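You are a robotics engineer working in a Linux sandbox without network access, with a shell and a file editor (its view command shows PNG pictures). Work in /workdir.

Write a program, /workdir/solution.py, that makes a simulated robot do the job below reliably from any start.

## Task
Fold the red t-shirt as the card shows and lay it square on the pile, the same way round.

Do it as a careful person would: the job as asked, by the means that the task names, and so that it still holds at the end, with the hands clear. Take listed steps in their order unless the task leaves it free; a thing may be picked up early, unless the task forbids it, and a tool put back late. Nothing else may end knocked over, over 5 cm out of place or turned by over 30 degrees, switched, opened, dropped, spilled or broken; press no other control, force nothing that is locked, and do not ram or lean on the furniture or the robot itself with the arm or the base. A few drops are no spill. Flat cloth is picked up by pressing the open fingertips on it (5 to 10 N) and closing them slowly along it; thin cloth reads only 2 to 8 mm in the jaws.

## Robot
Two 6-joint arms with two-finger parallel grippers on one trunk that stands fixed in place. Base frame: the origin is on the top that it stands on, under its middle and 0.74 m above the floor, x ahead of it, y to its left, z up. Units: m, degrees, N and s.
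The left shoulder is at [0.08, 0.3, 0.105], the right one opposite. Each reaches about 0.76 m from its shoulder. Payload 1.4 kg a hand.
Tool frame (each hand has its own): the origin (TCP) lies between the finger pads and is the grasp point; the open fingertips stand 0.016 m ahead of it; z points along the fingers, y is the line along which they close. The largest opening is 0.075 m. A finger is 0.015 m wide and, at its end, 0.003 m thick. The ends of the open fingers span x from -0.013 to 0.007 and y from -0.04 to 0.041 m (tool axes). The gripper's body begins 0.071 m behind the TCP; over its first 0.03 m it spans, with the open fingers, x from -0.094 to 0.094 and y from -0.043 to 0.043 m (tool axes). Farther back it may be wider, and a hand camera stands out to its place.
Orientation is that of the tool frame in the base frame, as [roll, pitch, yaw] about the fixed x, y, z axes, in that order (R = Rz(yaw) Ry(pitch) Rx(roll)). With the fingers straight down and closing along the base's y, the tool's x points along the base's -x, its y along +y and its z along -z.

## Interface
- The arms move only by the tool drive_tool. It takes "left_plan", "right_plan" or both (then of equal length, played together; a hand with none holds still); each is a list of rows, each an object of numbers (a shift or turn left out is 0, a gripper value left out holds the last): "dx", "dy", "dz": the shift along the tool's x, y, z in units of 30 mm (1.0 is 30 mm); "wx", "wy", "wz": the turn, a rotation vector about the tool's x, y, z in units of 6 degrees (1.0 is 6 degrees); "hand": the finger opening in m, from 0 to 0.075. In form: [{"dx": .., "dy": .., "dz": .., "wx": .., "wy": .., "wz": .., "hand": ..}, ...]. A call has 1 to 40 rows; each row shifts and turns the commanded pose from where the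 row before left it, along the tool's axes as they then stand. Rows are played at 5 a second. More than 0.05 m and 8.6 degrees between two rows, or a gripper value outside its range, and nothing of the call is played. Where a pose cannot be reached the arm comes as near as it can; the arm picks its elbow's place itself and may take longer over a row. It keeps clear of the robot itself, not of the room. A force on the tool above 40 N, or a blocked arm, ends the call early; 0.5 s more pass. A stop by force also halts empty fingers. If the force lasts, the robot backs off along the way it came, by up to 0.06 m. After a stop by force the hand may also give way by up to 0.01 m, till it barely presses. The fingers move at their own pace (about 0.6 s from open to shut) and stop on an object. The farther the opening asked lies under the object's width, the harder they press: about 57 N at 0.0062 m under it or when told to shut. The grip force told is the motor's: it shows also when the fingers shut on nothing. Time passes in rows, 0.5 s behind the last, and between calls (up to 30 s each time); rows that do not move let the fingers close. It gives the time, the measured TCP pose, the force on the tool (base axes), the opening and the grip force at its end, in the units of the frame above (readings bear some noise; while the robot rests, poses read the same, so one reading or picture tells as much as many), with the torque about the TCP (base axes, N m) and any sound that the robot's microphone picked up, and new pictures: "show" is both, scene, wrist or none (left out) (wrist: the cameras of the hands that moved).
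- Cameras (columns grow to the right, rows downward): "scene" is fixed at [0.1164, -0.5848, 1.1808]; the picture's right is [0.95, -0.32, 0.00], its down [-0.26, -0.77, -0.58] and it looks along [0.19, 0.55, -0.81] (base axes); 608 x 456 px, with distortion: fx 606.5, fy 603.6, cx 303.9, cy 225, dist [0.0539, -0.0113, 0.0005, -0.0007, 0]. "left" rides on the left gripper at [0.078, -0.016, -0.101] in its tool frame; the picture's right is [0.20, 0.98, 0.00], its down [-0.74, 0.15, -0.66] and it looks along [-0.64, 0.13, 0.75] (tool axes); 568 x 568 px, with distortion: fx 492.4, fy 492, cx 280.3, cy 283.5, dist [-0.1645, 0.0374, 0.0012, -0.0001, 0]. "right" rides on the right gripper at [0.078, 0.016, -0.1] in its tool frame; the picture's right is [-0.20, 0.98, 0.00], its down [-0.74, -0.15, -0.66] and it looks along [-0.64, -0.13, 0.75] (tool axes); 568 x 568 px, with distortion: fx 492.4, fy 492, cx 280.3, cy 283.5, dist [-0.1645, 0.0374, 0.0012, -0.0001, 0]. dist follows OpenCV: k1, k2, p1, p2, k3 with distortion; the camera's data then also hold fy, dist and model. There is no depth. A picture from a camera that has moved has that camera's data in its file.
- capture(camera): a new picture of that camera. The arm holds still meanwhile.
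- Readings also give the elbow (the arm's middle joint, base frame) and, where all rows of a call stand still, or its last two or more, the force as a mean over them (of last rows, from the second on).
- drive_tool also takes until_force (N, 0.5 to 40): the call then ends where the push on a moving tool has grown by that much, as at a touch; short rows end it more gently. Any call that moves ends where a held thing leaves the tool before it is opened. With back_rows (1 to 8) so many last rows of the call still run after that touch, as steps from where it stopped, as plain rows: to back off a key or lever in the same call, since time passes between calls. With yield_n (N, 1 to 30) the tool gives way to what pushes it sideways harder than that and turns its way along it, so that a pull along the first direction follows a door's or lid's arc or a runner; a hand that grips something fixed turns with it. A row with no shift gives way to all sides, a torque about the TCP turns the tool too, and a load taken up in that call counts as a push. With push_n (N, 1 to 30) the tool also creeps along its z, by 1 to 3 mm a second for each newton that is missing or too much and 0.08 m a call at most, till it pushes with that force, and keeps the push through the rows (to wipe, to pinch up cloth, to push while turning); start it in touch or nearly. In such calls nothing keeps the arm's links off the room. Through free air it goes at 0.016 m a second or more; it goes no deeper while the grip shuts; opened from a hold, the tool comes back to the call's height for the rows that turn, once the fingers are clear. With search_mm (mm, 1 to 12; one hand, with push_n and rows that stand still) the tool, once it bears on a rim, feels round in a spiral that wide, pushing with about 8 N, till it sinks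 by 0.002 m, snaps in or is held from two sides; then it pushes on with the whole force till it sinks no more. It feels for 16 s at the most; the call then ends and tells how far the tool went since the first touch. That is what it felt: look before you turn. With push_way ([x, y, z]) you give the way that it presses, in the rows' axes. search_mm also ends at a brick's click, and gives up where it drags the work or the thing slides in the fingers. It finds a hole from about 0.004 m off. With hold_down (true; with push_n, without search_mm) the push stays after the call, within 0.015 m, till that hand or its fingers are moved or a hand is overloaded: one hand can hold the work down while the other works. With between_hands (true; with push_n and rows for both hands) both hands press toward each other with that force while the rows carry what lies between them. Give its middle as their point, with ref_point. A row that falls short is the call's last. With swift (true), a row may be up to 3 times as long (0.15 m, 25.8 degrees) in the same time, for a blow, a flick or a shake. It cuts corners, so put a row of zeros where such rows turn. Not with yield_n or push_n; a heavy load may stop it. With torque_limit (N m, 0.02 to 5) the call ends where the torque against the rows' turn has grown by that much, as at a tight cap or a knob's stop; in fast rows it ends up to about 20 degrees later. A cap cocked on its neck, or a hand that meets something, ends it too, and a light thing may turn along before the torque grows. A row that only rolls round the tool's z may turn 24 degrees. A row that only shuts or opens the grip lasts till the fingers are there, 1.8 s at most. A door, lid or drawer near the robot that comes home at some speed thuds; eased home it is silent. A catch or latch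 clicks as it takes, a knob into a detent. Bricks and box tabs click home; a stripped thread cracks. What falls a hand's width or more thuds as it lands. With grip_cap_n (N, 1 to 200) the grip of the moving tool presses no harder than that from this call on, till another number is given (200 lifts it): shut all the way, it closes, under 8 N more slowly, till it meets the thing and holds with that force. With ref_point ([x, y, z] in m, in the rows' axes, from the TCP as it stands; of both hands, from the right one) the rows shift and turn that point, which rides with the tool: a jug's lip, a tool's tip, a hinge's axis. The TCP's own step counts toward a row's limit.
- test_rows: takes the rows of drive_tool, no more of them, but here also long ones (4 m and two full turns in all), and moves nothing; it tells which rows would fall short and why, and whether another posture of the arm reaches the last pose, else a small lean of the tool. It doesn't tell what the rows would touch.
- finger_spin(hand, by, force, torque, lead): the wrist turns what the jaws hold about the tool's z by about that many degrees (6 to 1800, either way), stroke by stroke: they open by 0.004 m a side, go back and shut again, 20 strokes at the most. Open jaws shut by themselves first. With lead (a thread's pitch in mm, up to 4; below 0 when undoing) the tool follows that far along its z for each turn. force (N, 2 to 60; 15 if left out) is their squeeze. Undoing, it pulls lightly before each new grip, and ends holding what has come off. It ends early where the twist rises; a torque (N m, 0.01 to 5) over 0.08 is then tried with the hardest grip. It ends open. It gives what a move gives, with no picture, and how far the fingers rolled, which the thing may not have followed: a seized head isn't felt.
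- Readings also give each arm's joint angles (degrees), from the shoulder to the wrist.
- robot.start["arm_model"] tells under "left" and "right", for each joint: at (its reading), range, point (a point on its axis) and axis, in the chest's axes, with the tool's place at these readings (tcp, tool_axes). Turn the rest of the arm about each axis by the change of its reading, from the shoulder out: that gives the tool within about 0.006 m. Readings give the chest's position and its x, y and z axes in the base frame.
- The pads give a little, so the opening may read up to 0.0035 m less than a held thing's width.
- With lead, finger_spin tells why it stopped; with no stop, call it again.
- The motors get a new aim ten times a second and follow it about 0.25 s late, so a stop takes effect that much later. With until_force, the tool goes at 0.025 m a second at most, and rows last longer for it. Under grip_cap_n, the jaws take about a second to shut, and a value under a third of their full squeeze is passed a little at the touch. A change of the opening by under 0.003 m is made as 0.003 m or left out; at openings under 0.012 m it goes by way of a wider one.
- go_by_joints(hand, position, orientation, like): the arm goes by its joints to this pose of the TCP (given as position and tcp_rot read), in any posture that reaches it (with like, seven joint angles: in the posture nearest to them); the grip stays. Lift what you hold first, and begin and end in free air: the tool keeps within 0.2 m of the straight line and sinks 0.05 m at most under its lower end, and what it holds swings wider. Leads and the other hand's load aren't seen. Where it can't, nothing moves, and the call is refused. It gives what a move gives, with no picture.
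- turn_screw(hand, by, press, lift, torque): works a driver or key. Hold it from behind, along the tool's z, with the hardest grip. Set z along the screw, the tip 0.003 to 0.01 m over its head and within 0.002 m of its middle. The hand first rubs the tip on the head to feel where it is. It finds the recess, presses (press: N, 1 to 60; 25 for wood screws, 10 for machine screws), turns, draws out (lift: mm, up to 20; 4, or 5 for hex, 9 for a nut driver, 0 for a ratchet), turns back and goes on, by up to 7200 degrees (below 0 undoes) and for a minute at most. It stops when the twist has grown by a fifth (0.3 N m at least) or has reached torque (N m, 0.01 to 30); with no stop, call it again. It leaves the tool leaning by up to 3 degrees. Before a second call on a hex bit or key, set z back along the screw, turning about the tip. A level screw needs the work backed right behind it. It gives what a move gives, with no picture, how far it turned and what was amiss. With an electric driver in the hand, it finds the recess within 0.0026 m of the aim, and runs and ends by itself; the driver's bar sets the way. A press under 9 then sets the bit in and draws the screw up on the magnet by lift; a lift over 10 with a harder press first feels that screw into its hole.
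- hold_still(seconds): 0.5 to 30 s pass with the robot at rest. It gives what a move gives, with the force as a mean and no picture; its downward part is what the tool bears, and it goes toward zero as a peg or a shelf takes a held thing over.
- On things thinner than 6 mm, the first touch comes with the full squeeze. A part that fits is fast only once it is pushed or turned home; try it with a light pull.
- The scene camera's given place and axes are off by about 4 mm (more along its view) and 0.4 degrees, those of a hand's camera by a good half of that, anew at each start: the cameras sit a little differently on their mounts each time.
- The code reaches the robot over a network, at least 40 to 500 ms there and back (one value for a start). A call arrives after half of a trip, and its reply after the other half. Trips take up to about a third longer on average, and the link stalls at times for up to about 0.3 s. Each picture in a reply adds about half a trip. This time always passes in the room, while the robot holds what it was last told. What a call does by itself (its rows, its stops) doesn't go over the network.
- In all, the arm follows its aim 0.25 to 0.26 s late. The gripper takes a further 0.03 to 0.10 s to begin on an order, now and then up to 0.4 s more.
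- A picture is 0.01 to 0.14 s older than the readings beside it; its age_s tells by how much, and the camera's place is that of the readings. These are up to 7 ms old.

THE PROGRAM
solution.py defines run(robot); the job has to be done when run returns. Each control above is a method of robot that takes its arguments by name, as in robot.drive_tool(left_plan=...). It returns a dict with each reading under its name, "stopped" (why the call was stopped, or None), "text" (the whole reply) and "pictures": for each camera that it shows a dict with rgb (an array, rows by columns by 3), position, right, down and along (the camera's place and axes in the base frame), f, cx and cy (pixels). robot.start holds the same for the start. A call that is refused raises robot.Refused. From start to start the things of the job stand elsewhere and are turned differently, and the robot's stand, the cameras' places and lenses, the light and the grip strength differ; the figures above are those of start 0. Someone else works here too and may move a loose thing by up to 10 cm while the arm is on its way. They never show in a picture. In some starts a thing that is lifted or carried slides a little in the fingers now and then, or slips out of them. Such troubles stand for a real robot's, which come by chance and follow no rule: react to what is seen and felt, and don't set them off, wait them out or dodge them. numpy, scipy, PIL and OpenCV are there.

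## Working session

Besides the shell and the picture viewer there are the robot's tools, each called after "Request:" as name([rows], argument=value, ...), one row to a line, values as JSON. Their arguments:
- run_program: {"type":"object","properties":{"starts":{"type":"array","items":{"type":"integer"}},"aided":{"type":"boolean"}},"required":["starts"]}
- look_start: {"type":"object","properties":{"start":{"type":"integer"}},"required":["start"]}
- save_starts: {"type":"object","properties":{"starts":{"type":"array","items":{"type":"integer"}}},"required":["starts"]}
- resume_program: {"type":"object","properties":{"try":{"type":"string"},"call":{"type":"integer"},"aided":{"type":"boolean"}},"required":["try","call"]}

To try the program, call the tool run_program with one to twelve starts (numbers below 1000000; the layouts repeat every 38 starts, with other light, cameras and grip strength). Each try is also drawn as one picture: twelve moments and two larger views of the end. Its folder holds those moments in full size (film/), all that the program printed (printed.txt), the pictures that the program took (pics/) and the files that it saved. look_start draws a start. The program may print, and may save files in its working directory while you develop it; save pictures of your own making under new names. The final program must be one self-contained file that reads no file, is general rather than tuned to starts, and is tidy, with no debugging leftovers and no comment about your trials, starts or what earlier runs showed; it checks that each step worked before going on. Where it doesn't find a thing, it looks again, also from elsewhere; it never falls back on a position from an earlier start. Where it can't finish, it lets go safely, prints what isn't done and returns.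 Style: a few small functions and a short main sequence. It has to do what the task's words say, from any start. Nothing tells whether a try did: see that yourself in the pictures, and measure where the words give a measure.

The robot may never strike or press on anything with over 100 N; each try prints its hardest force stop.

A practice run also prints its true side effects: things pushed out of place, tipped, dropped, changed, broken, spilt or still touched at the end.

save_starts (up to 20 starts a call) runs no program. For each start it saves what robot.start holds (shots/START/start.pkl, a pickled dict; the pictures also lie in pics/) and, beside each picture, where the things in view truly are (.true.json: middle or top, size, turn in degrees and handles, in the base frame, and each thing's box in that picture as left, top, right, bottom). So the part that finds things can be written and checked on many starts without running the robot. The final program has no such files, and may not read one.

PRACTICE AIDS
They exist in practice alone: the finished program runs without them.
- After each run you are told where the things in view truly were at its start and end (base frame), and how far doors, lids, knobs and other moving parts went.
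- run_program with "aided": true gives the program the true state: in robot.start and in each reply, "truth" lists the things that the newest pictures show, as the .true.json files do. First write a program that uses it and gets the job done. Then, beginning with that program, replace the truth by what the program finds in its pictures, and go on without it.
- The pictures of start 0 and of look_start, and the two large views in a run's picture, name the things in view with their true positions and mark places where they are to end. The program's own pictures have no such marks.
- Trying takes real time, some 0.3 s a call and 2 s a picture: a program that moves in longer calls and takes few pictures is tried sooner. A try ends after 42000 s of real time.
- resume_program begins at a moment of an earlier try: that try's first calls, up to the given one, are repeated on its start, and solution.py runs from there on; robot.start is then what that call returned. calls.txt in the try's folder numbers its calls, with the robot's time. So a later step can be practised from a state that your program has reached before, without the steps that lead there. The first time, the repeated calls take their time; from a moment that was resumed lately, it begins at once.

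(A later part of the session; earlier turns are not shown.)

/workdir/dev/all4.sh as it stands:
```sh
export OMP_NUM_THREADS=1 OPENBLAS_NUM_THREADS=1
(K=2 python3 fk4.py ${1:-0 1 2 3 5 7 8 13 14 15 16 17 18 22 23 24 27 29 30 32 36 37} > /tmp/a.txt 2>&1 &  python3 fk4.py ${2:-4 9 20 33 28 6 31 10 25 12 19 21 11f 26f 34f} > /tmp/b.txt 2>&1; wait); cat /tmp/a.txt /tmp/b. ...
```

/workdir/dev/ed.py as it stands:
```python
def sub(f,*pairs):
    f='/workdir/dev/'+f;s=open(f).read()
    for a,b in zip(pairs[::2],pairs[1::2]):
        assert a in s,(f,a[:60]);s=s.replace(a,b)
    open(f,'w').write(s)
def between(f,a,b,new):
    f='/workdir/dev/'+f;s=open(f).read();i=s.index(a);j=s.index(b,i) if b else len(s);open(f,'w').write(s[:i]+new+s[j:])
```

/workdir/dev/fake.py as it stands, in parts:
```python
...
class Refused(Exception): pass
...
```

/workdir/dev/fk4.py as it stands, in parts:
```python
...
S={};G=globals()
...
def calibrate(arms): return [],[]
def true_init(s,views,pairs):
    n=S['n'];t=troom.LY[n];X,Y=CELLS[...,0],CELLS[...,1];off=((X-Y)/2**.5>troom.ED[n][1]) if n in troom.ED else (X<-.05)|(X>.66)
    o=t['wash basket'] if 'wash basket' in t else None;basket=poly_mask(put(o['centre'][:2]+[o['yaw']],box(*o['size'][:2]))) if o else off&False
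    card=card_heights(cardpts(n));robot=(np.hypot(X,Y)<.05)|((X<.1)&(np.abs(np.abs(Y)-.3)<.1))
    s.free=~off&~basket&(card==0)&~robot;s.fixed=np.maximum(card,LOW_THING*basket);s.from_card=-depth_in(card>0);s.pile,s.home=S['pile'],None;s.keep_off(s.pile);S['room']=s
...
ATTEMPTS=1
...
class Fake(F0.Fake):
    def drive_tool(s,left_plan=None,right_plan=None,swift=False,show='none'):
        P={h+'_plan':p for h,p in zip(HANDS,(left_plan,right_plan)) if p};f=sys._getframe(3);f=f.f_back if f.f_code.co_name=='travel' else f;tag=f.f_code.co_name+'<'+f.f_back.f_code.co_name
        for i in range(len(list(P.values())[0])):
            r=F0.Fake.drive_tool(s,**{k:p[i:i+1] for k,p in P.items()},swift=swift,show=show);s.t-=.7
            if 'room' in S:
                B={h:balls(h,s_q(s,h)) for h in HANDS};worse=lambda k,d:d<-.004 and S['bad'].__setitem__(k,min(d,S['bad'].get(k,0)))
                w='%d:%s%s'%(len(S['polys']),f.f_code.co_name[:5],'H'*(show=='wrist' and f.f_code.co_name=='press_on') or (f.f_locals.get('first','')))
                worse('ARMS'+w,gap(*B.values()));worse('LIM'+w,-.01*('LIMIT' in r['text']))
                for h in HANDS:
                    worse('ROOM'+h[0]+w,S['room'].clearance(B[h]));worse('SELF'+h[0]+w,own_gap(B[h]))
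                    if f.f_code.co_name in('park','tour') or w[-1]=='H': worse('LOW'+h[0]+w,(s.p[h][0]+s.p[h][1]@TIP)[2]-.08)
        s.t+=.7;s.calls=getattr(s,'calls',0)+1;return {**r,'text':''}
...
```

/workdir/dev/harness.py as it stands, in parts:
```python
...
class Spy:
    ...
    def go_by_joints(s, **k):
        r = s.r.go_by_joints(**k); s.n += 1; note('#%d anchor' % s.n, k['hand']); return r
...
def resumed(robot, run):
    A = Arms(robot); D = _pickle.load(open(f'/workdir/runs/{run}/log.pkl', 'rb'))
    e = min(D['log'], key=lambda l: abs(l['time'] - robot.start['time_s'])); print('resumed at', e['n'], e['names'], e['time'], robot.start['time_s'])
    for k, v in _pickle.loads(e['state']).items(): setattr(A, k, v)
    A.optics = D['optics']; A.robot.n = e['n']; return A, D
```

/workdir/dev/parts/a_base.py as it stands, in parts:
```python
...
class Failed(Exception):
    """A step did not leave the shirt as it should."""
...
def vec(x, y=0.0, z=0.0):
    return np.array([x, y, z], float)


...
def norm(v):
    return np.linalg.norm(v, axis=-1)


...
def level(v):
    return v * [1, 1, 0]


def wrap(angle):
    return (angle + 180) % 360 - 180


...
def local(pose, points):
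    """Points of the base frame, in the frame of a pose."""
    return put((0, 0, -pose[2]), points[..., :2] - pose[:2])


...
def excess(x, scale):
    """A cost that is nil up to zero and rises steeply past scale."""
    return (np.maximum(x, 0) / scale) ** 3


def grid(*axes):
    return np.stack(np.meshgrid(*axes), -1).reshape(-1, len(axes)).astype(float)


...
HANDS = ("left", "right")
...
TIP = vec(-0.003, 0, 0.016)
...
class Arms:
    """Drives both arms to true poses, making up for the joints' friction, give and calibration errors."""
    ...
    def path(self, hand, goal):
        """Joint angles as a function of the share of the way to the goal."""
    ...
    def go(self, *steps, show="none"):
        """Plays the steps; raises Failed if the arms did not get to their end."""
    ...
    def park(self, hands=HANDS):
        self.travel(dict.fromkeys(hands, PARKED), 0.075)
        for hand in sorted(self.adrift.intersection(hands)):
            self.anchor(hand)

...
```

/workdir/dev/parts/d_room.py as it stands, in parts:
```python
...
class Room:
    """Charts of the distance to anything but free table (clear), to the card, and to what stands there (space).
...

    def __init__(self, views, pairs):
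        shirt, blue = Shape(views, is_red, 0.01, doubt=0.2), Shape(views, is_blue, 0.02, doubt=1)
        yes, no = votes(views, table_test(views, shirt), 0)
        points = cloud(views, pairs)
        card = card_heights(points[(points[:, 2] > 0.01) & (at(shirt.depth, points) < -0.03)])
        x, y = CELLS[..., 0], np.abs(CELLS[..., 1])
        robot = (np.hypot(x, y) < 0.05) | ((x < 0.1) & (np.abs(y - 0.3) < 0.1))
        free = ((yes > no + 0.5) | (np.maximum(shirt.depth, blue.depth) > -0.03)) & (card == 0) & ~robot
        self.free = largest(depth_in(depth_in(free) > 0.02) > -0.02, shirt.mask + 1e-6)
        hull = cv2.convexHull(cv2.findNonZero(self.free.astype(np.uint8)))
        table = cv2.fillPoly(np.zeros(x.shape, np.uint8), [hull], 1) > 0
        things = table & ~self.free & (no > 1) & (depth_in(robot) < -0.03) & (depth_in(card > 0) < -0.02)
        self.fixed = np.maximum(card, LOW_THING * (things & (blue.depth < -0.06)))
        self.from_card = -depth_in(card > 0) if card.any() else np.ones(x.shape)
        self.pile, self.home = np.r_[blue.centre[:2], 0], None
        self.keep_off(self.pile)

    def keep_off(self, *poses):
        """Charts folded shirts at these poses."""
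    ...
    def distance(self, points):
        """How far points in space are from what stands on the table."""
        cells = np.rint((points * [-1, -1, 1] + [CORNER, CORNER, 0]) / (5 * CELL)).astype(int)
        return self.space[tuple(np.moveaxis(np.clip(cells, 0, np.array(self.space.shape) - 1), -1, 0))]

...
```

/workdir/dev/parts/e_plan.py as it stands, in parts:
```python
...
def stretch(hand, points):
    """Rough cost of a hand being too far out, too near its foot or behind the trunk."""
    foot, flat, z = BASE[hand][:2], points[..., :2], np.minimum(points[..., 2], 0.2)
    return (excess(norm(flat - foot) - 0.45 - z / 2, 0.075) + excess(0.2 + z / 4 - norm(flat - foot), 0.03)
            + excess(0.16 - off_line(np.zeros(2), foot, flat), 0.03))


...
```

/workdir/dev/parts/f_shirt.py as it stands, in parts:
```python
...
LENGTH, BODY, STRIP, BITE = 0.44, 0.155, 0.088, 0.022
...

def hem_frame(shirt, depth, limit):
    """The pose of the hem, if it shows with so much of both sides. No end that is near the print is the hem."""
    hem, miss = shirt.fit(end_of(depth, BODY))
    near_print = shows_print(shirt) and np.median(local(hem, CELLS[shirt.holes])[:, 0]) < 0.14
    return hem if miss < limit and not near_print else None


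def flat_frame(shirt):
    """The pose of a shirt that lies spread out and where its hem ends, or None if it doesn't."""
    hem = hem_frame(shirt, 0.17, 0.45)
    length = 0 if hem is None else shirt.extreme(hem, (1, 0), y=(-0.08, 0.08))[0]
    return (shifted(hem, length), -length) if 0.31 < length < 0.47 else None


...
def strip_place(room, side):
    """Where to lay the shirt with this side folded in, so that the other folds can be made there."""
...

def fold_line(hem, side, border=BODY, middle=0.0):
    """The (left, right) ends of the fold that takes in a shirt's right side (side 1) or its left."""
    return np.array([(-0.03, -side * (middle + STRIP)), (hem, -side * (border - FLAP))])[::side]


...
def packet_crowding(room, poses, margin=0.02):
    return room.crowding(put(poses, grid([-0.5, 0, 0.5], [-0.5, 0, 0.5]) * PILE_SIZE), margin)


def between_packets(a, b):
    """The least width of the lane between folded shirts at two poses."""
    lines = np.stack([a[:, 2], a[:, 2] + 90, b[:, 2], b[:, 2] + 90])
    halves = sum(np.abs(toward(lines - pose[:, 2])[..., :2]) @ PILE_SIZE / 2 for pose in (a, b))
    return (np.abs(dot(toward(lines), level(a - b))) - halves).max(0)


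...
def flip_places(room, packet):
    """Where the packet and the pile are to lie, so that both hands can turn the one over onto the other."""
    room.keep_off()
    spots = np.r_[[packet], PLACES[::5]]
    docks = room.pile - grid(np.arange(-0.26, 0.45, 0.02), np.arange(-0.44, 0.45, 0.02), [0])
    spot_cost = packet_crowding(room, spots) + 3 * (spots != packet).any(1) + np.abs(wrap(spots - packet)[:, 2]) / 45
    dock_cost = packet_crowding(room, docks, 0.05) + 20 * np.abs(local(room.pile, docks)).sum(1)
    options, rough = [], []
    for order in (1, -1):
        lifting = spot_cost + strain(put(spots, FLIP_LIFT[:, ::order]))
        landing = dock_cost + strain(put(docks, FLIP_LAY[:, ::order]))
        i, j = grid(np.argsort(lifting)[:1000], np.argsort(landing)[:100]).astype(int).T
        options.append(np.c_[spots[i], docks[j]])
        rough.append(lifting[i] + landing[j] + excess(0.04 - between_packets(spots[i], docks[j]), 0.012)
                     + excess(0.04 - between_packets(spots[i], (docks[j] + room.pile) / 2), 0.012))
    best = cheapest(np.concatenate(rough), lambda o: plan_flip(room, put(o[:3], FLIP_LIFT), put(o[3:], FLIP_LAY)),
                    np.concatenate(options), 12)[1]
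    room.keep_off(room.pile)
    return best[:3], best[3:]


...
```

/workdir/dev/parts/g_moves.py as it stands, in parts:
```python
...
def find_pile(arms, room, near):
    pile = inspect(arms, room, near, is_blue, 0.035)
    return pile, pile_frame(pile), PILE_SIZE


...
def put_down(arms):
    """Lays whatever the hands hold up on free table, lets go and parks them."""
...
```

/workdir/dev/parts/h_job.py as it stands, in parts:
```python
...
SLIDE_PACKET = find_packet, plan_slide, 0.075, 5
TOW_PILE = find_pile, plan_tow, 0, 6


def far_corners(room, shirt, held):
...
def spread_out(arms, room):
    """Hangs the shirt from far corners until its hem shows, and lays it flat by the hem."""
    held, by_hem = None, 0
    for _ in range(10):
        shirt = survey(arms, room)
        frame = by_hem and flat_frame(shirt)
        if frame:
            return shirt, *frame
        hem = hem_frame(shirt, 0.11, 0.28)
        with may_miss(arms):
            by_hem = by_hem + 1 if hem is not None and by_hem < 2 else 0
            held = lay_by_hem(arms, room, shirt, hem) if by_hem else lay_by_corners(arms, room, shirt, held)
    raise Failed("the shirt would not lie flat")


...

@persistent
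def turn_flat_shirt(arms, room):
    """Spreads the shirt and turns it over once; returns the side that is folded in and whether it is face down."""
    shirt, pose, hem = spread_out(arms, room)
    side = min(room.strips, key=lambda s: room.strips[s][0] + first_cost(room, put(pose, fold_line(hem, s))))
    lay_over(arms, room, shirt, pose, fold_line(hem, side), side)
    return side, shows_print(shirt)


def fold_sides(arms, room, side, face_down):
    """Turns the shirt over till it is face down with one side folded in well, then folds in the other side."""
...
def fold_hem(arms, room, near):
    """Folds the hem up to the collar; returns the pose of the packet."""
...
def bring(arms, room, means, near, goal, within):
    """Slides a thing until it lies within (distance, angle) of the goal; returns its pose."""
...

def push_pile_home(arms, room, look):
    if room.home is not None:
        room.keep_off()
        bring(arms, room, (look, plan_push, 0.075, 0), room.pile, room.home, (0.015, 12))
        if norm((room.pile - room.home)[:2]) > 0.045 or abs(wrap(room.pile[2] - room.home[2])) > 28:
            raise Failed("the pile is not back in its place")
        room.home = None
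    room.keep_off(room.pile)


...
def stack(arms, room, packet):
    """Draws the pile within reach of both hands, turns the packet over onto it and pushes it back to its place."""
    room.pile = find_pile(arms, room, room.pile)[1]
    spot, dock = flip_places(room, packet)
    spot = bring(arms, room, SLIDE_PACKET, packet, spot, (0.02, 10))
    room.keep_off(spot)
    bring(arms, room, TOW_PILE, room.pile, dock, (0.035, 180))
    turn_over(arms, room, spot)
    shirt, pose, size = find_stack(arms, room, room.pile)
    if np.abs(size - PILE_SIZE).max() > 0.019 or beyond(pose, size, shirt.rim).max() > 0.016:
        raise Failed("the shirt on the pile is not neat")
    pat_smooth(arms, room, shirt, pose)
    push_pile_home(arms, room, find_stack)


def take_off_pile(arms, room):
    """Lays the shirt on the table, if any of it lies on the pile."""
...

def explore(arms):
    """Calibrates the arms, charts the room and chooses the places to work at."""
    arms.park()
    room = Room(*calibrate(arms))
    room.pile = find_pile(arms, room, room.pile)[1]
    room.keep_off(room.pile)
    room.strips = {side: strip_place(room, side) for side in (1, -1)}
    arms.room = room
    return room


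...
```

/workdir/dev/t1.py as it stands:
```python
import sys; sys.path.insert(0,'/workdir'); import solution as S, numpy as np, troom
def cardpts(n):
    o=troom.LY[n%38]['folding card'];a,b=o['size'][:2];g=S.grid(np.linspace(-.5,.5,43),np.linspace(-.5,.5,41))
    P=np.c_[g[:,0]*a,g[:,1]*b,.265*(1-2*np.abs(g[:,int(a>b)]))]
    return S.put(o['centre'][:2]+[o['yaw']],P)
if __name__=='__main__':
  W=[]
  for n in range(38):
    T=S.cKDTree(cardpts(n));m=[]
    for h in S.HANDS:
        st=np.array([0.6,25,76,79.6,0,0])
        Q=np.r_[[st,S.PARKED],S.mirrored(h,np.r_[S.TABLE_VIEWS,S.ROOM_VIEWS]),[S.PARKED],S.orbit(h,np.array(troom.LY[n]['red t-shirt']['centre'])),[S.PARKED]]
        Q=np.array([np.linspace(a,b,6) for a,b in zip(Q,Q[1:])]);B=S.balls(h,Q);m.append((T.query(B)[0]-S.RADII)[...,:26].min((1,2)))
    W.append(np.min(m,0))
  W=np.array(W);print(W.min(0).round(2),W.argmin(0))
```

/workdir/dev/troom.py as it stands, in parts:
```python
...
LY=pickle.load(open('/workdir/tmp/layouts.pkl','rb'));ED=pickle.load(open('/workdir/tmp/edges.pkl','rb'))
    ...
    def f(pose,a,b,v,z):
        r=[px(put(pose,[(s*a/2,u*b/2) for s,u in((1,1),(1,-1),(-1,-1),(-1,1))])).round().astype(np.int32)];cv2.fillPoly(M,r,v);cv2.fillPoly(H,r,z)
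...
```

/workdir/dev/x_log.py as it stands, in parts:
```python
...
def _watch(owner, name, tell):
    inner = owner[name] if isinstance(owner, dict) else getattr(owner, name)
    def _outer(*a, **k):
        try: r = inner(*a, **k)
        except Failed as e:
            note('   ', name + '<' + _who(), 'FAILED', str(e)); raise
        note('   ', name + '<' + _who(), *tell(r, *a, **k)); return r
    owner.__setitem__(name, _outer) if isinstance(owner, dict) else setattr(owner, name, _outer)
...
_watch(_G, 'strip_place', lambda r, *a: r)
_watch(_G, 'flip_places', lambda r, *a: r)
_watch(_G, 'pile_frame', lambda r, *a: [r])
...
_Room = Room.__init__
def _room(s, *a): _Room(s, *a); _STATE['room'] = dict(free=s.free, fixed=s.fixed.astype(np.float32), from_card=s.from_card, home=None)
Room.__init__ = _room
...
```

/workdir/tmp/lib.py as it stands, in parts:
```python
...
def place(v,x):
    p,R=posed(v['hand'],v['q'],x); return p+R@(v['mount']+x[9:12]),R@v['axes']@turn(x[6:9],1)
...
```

View /workdir/tmp/t.png

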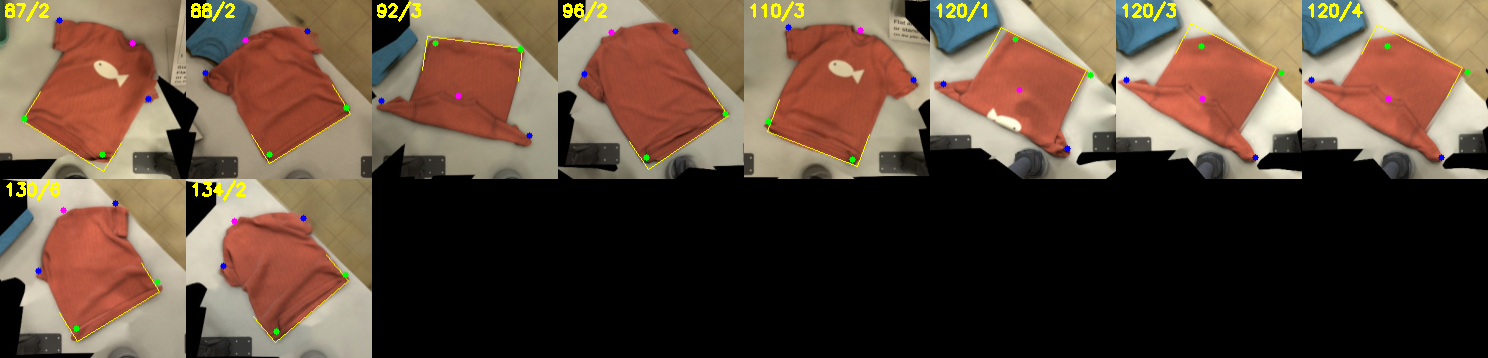

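```bash
cd /workdir/dev; python - <<'E'
from ed import *
sub('parts/f_shirt.py','def hem_frame(shirt, depth, limit):','def hem_frame(shirt, depth):','miss < limit and','miss < 0.28 and','hem_frame(shirt, 0.17, 0.45)','hem_frame(shirt, 0.17)','border=BODY, middle=0.0','border=BODY, middle=-0.008')
sub('parts/h_job.py','hem_frame(shirt, 0.11, 0.28)','hem_frame(shirt, 0.11)')
sub('fk4.py',"worse('ROOM'+h[0]+w,","len(S['polys'])<6 and worse('TIP'+h[0]+w,S['room'].distance(s.p[h][0]+s.p[h][1]@TIP)-.026);worse('ROOM'+h[0]+w,")
E
time bash all4.sh
```

```text
Still running in the background as job /tmp/bash_jobs.1000/99ee26884b30 (pid 12445).
```

```bash
J=/tmp/bash_jobs.1000/99ee26884b30; for i in $(seq 1 100); do [ -f $J/rc ] && break; sleep 5; done; cat $J/rc $J/stdout $J/stderr
```

```text
0
== 0 10 8 L0.36 8 6 1 13 0 0T0.15 57F 2
== 1 20 10 L0.36 39 36 1 34 0 0T0.24 62F 8 1
== 2 5 9 L0.41 12 12 1 17 2 1T0.34 63F 6 7
== 3 10 12 L0.41 6 5 1 18 0 2T0.38 59F 11 3 1 | ROOMl8:press -6 | ROOMl8:pinch -6
== 5 12 75 L0.37 90 100 1 46 0 0T0.22 87F 7 1 | TIPl1:press -26 | TIPl1:pinch -26 | TIPl1:carry2 -5 | ROOMl8:press -16 | ROOMl8:pinch -16
== 7 15 18 L0.41 8 7 1 13 0 4T0.23 57F 1
== 8 23 9 L0.41 14 12 1 17 0 1T0.16 57F 1
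== 13 8 13 L0.41 12 11 1 17 0 1T0.33 62F 11 1 0
== 14 15 9 L0.36 15 13 1 21 0 0T0.13 56F 2
== 15 12 9 L0.41 13 12 1 18 0 1T0.17 57F 2
== 16 11 9 L0.41 12 11 1 17 0 1T0.24 57F 14 1
== 17 9 8 L0.41 5 5 1 25 0 3T0.37 65F 3 1 2 | ROOMr5:press -8 | ROOMr5:pinch -8
== 18 8 9 L0.41 12 11 1 17 0 0T0.24 56F 1
== 22 8 11 L0.41 6 6 1 18 0 2T0.24 57F 1
== 23 13 11 L0.41 13 12 1 17 0 1T0.17 57F 1
== 24 27 8 L0.41 13 12 1 17 0 0T0.26 56F 2 0
== 27 9 8 L0.41 12 11 1 17 0 1T0.26 56F 2 1
== 29 10 11 L0.41 15 13 1 17 0 0T0.29 62F 1 11
== 30 18 9 L0.36 23 21 1 26 0 0T0.15 56F 1
== 32 10 8 L0.41 10 10 1 22 0 2T0.28 63F 1 1 | ROOMl8:press -6 | ROOMl8:pinch -6
== 36 10 11 L0.41 35 33 1 19 0 0T0.18 56F 2
== 37 17 9 L0.41 12 12 1 17 0 1T0.24 55F 2 9
== 4 28 13 L0.41 58 64 1 36 0 0T0.21 60F 2 8 2
== 9 8 8 L0.37 18 18 1 25 0 3T0.33 62F 1 1
== 20 16 15 L0.37 4 4 1 19 0 1T0.34 65F 2 1
== 33 9 15 L0.37 6 6 1 30 0 0T0.20 56F 1
== 28 7 14 L0.36 22 22 142 98 0 0T0.08 63F 2 | ROOMr4:press -20 | ROOMr4:pinch -20 | ARMS5:press -5 | ROOMl5:press -20 | ROOMl5:pinch -20 | ROOMl8:press -6 | ROOMl8:pinch -6
== 6 10 76 L0.36 9 8 4 41 0 0T0.16 67F 1 1 | TIPl1:press -26 | TIPl1:pinch -26 | TIPl1:carry2 -5 | SELFr5:press -6 | SELFr5:pinch -6 | ROOMl8:press -10 | ROOMl8:pinch -10
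== 31 30 20 L0.36 35 48 10 51 0 0T0.16 61F 1 | SELFr0:carry6 -24 | TIPl3:pinch -11
== 10 13 42 L0.36 37 34 4 38 0 0T0.13 61F 1 | TIPl1:press -11 | TIPl1:pinch -11 | ARMS5:carry2 -10 | ROOMl8:press -6 | ROOMl8:pinch -6
== 25 10 45 L0.36 15 29 1 37 0 0T0.15 62F 15 1 | TIPl1:press -16 | TIPl1:pinch -16
== 12 Letting go: row 0 right [-0.00226803 0.0264561 0.01041847] [ 54.63745832 26.97676194 -13.00381787] Traceback (most recent call last):
 File "<string>", line 305, in play File "/workdir/dev/fk4.py", line 57, in drive_tool
 r=F0.Fake.drive_tool(s,**{k:p[i:i+1] for k,p in P.items()},swift=swift,show=show);s.t-=.7 File "/workdir/dev/fake.py", line 24, in drive_tool
 if np.linalg.norm(d)>0.05*(1+2*swift) or np.linalg.norm(a)>8.6*(1+2*swift): raise Refused(f'row {i} {h} {d} {a}') ^^^^^^^^^^^^^^^^^^^^^^^^^^^^^^^^^^^^^
fake.Refused: row 0 right [-0.00226803 0.0264561 0.01041847] [ 54.63745832 26.97676194 -13.00381787] 
During handling of the above exception, another exception occurred: 
Traceback (most recent call last): File "<string>", line 1727, in run
 File "<string>", line 1717, in fold_and_stack File "<string>", line 1473, in tries
 File "<string>", line 1546, in turn_flat_shirt File "<string>", line 1530, in spread_out
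 File "/workdir/dev/fk4.py", line 23, in w def w(*a,**k): r=g(*a,**k);f(r,a);S['polys'].append(S['poly']);return r
 ~^^^^^^^^ File "<string>", line 1509, in lay_by_corners
 File "<string>", line 1411, in hang_and_lay File "/workdir/dev/fk4.py", line 49, in tighten
 def tighten(arms,path,k,lag): w=norm(path.tips[4,0]-path.tips[4,1])+.016;arms.go(path.step(k,width=w));return w ~~~~~~~^^^^^^^^^^^^^^^^^^^^^^
 File "<string>", line 322, in go File "<string>", line 307, in play
 File "<string>", line 298, in give_up Failed: row 0 right [-0.00226803 0.0264561 0.01041847] [ 54.63745832 26.97676194 -13.00381787]
 During handling of the above exception, another exception occurred:
 Traceback (most recent call last):
 File "/workdir/dev/fk4.py", line 71, in <module> R=Fake(n);c=time.process_time();print('==',a,end=' ');run(R);print(' t %.0f calls %d cpu %.0f'%(R.t,R.calls,time.process_time()-c),S['txt'],*['%s %d'%(k,v*1e3) for k,v in
 ~~~^^^ File "<string>", line 1732, in run
 File "<string>", line 1455, in put_down File "<string>", line 344, in park
 File "<string>", line 331, in anchor AttributeError: 'Fake' object has no attribute 'go_by_joints'

real	10m28.717s
user	14m1.583s
sys	0m52.796s
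```

```bash
cd /workdir/dev; export OMP_NUM_THREADS=1; (V=1 K=2 python3 fk4.py 12 2>&1 | head -4 | cut -c1-600 > /tmp/a.txt & V=1 python3 fk4.py 31 28 19 21 11f 26f 34f 2>&1 | cut -c1-420 > /tmp/b.txt; wait); cat /tmp/a.txt; grep -E "^==|calls" /tmp/b.txt | cut -c1-330; grep -B3 "calls.*142" /tmp/b.txt | head -3
```

```text
== 12 Letting go: row 0 right [-0.00226803  0.0264561   0.01041847] [ 54.63745832  26.97676194 -13.00381787]
Traceback (most recent call last):
  File "<string>", line 305, in play
  File "/workdir/dev/fk4.py", line 57, in drive_tool
== 31 ('left', 'right') [ 0.  1.  0.  1.  1.  1.  1.  0.  3.  4.  4.  5. 10.] [[[0.36, 0.14, 0.0], [0.31, -0.03, 0.0]], [[0.2, 0.3, 0.03], [0.02, -0.12, 0.03]]] [(array([-20.,  24., 101.,  56.,  -3., -63.]), np.float64(0.194)), (array([ 45.,  16., 112.,  33.,  11., -29.]), np.float64(0.16))]
   t 368 calls 187 cpu 31 |  30 20 L0.36 35 48 10 51 0 0T0.16 61F 1 | SELFr0:carry6 -24 | TIPl3:pinch -11
== 28 ('left', 'right') [  1. 131.   3.   1.   1.   1.   2.   1.   0.   1.] [[[0.22, 0.24, 0.0], [0.48, 0.09, 0.0]], [[0.16, 0.17, 0.01], [0.32, -0.07, 0.01]]] [(array([ -8., -34., 155.,  40., -23.,  48.]), np.float64(0.016)), (array([ 56.,  80.,  14.,  84., -34., -95.]), np.float64(0.14))]
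   t 372 calls 187 cpu 32 |  7 14 L0.36 22 22 142 98 0 0T0.08 63F 2 | ROOMr4:press -20 | ROOMr4:pinch -20 | ARMS5:press -5 | ROOMl5:press -20 | ROOMl5:pinch -20 | ROOMl8:press -6 | ROOMl8:pinch -6
== 19 ('left', 'right') [ 0.  1.  0.  1.  2.  1.  1.  1.  1.  6. 13.  8.  1.] [[[0.29, 0.18, 0.0], [0.21, 0.03, 0.0]], [[0.5, 0.51, 0.03], [0.18, 0.19, 0.03]]] [(array([-29.,   2., 127.,  50.,  -9.,  88.]), np.float64(0.137)), (array([ 62.,  13., 117.,  29.,  12., -29.]), np.float64(0.098))]
   t 382 calls 187 cpu 30 |  36 39 L0.36 17 17 1 29 0 0T0.19 58F 2 | TIPl1:press -11 | ROOMl1:press -20 | TIPl1:pinch -11 | ROOMl1:pinch -20
== 21 ('left', 'right') [ 0.  0.  0.  0.  0.  0.  0.  0.  0.  0.  7. 40.  7.  0.] [[[0.16, -0.01, 0.01], [0.21, -0.13, 0.01]], [[0.55, 0.18, 0.06], [0.46, 0.08, 0.06]]] [(array([-73.,   5., 124.,  32.,   7., -20.]), np.float64(0.03)), (array([ 39., -10., 138.,  45.,  23., -72.]), np.float64(0.082))]
   t 398 calls 199 cpu 31 |  8 8 L0.41 12 11 1 17 0 3T0.30 56F 1 1
== 11f ('left', 'right') [ 0.  1.  0.  0.  0.  0. 19.  6.  0.  0.  6. 39.  6.  0.] [[[0.35, 0.17, 0.01], [0.3, 0.05, 0.01]], [[0.22, -0.01, 0.06], [0.16, -0.13, 0.06]]] [(array([-12.,  12., 117.,  48., -33.,  85.]), np.float64(0.188)), (array([55., 33., 86., 49., -1.,  3.]), np.float64(0.148))]
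   t 359 calls 181 cpu 30 |  9 27 L0.41 4 7 16 0 1T0.45 78F 1 2 | ROOMl1:press -6 | ROOMl1:pinch -6 | TIPl1:carry2 -5
== 26f ('left', 'right') [ 0.  0.  0.  0.  0.  0.  1.  0.  0.  0.  5. 39.  6.  0.] [[[0.33, 0.21, 0.01], [0.38, 0.08, 0.01]], [[0.26, -0.08, 0.06], [0.22, -0.2, 0.06]]] [(array([-13.,   3., 126.,  43., -22.,  68.]), np.float64(0.145)), (array([ 45.,  55.,  47.,  74.,  25., -82.]), np.float64(0.186))]
   t 371 calls 181 cpu 33 |  11 11 L0.41 4 1 24 0 0T0.44 53F 3 2
== 34f ('left', 'right') [ 0.  0.  0.  0.  0.  0.  0.  0.  0.  0.  5. 39.  6.  0.] [[[0.32, 0.1, 0.01], [0.23, 0.0, 0.01]], [[0.2, -0.14, 0.06], [0.27, -0.25, 0.06]]] [(array([-32.,  20., 105.,  61., -23., 104.]), np.float64(0.19)), (array([ 64.,   9., 119.,  32., -12.,  31.]), np.float64(0.051))]
   t 379 calls 193 cpu 33 |  9 12 L0.41 5 1 12 0 0T0.39 52F 6 2 10 | ARMS9:slide -15
('left', 'right') [25. 69.  2.  0.  0.  0.  1.  1.  1.  0.] [[[0.18, 0.21, 0.0], [0.07, 0.1, 0.0]], [[0.44, -0.06, 0.02], [0.34, -0.16, 0.02]]] [(array([ 12.,  13., 142.,  58., -31., -39.]), np.float64(0.024)), (array([83., 40., 77., 66.,  3., 52.]), np.float64(0.015))]
('left', 'right') [ 0.  7.  0.  0.  0.  1.  2.  1.  0.  0.  7. 40.  7.  0.] [[[0.24, 0.07, 0.01], [0.15, -0.02, 0.01]], [[0.5, 0.23, 0.06], [0.45, 0.1, 0.06]]] [(array([-44.,   8., 119.,  52., -24.,  91.]), np.float64(0.14)), (array([ 74.,  -3., 133.,  28.,  -6.,  13.]), np.float64(0.032))]
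The shirt is folded and lies on the pile.
```

View /workdir/tmp/t.png

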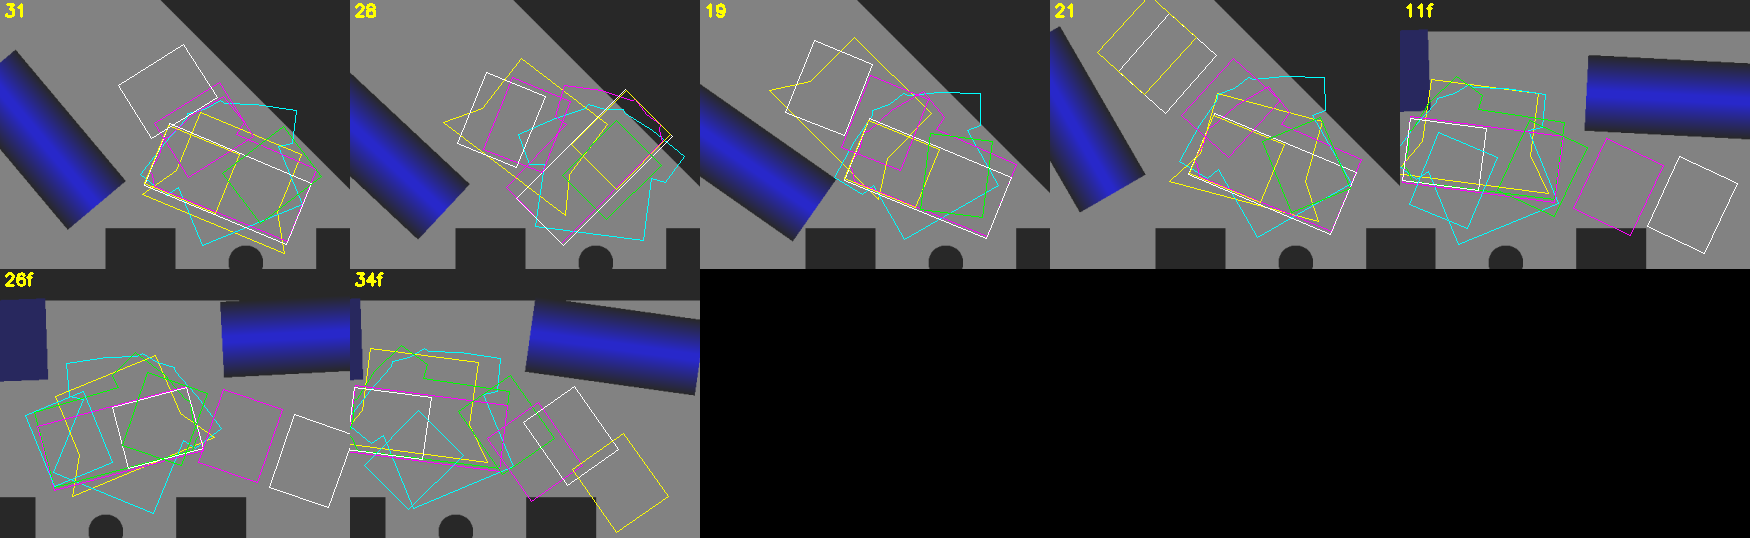

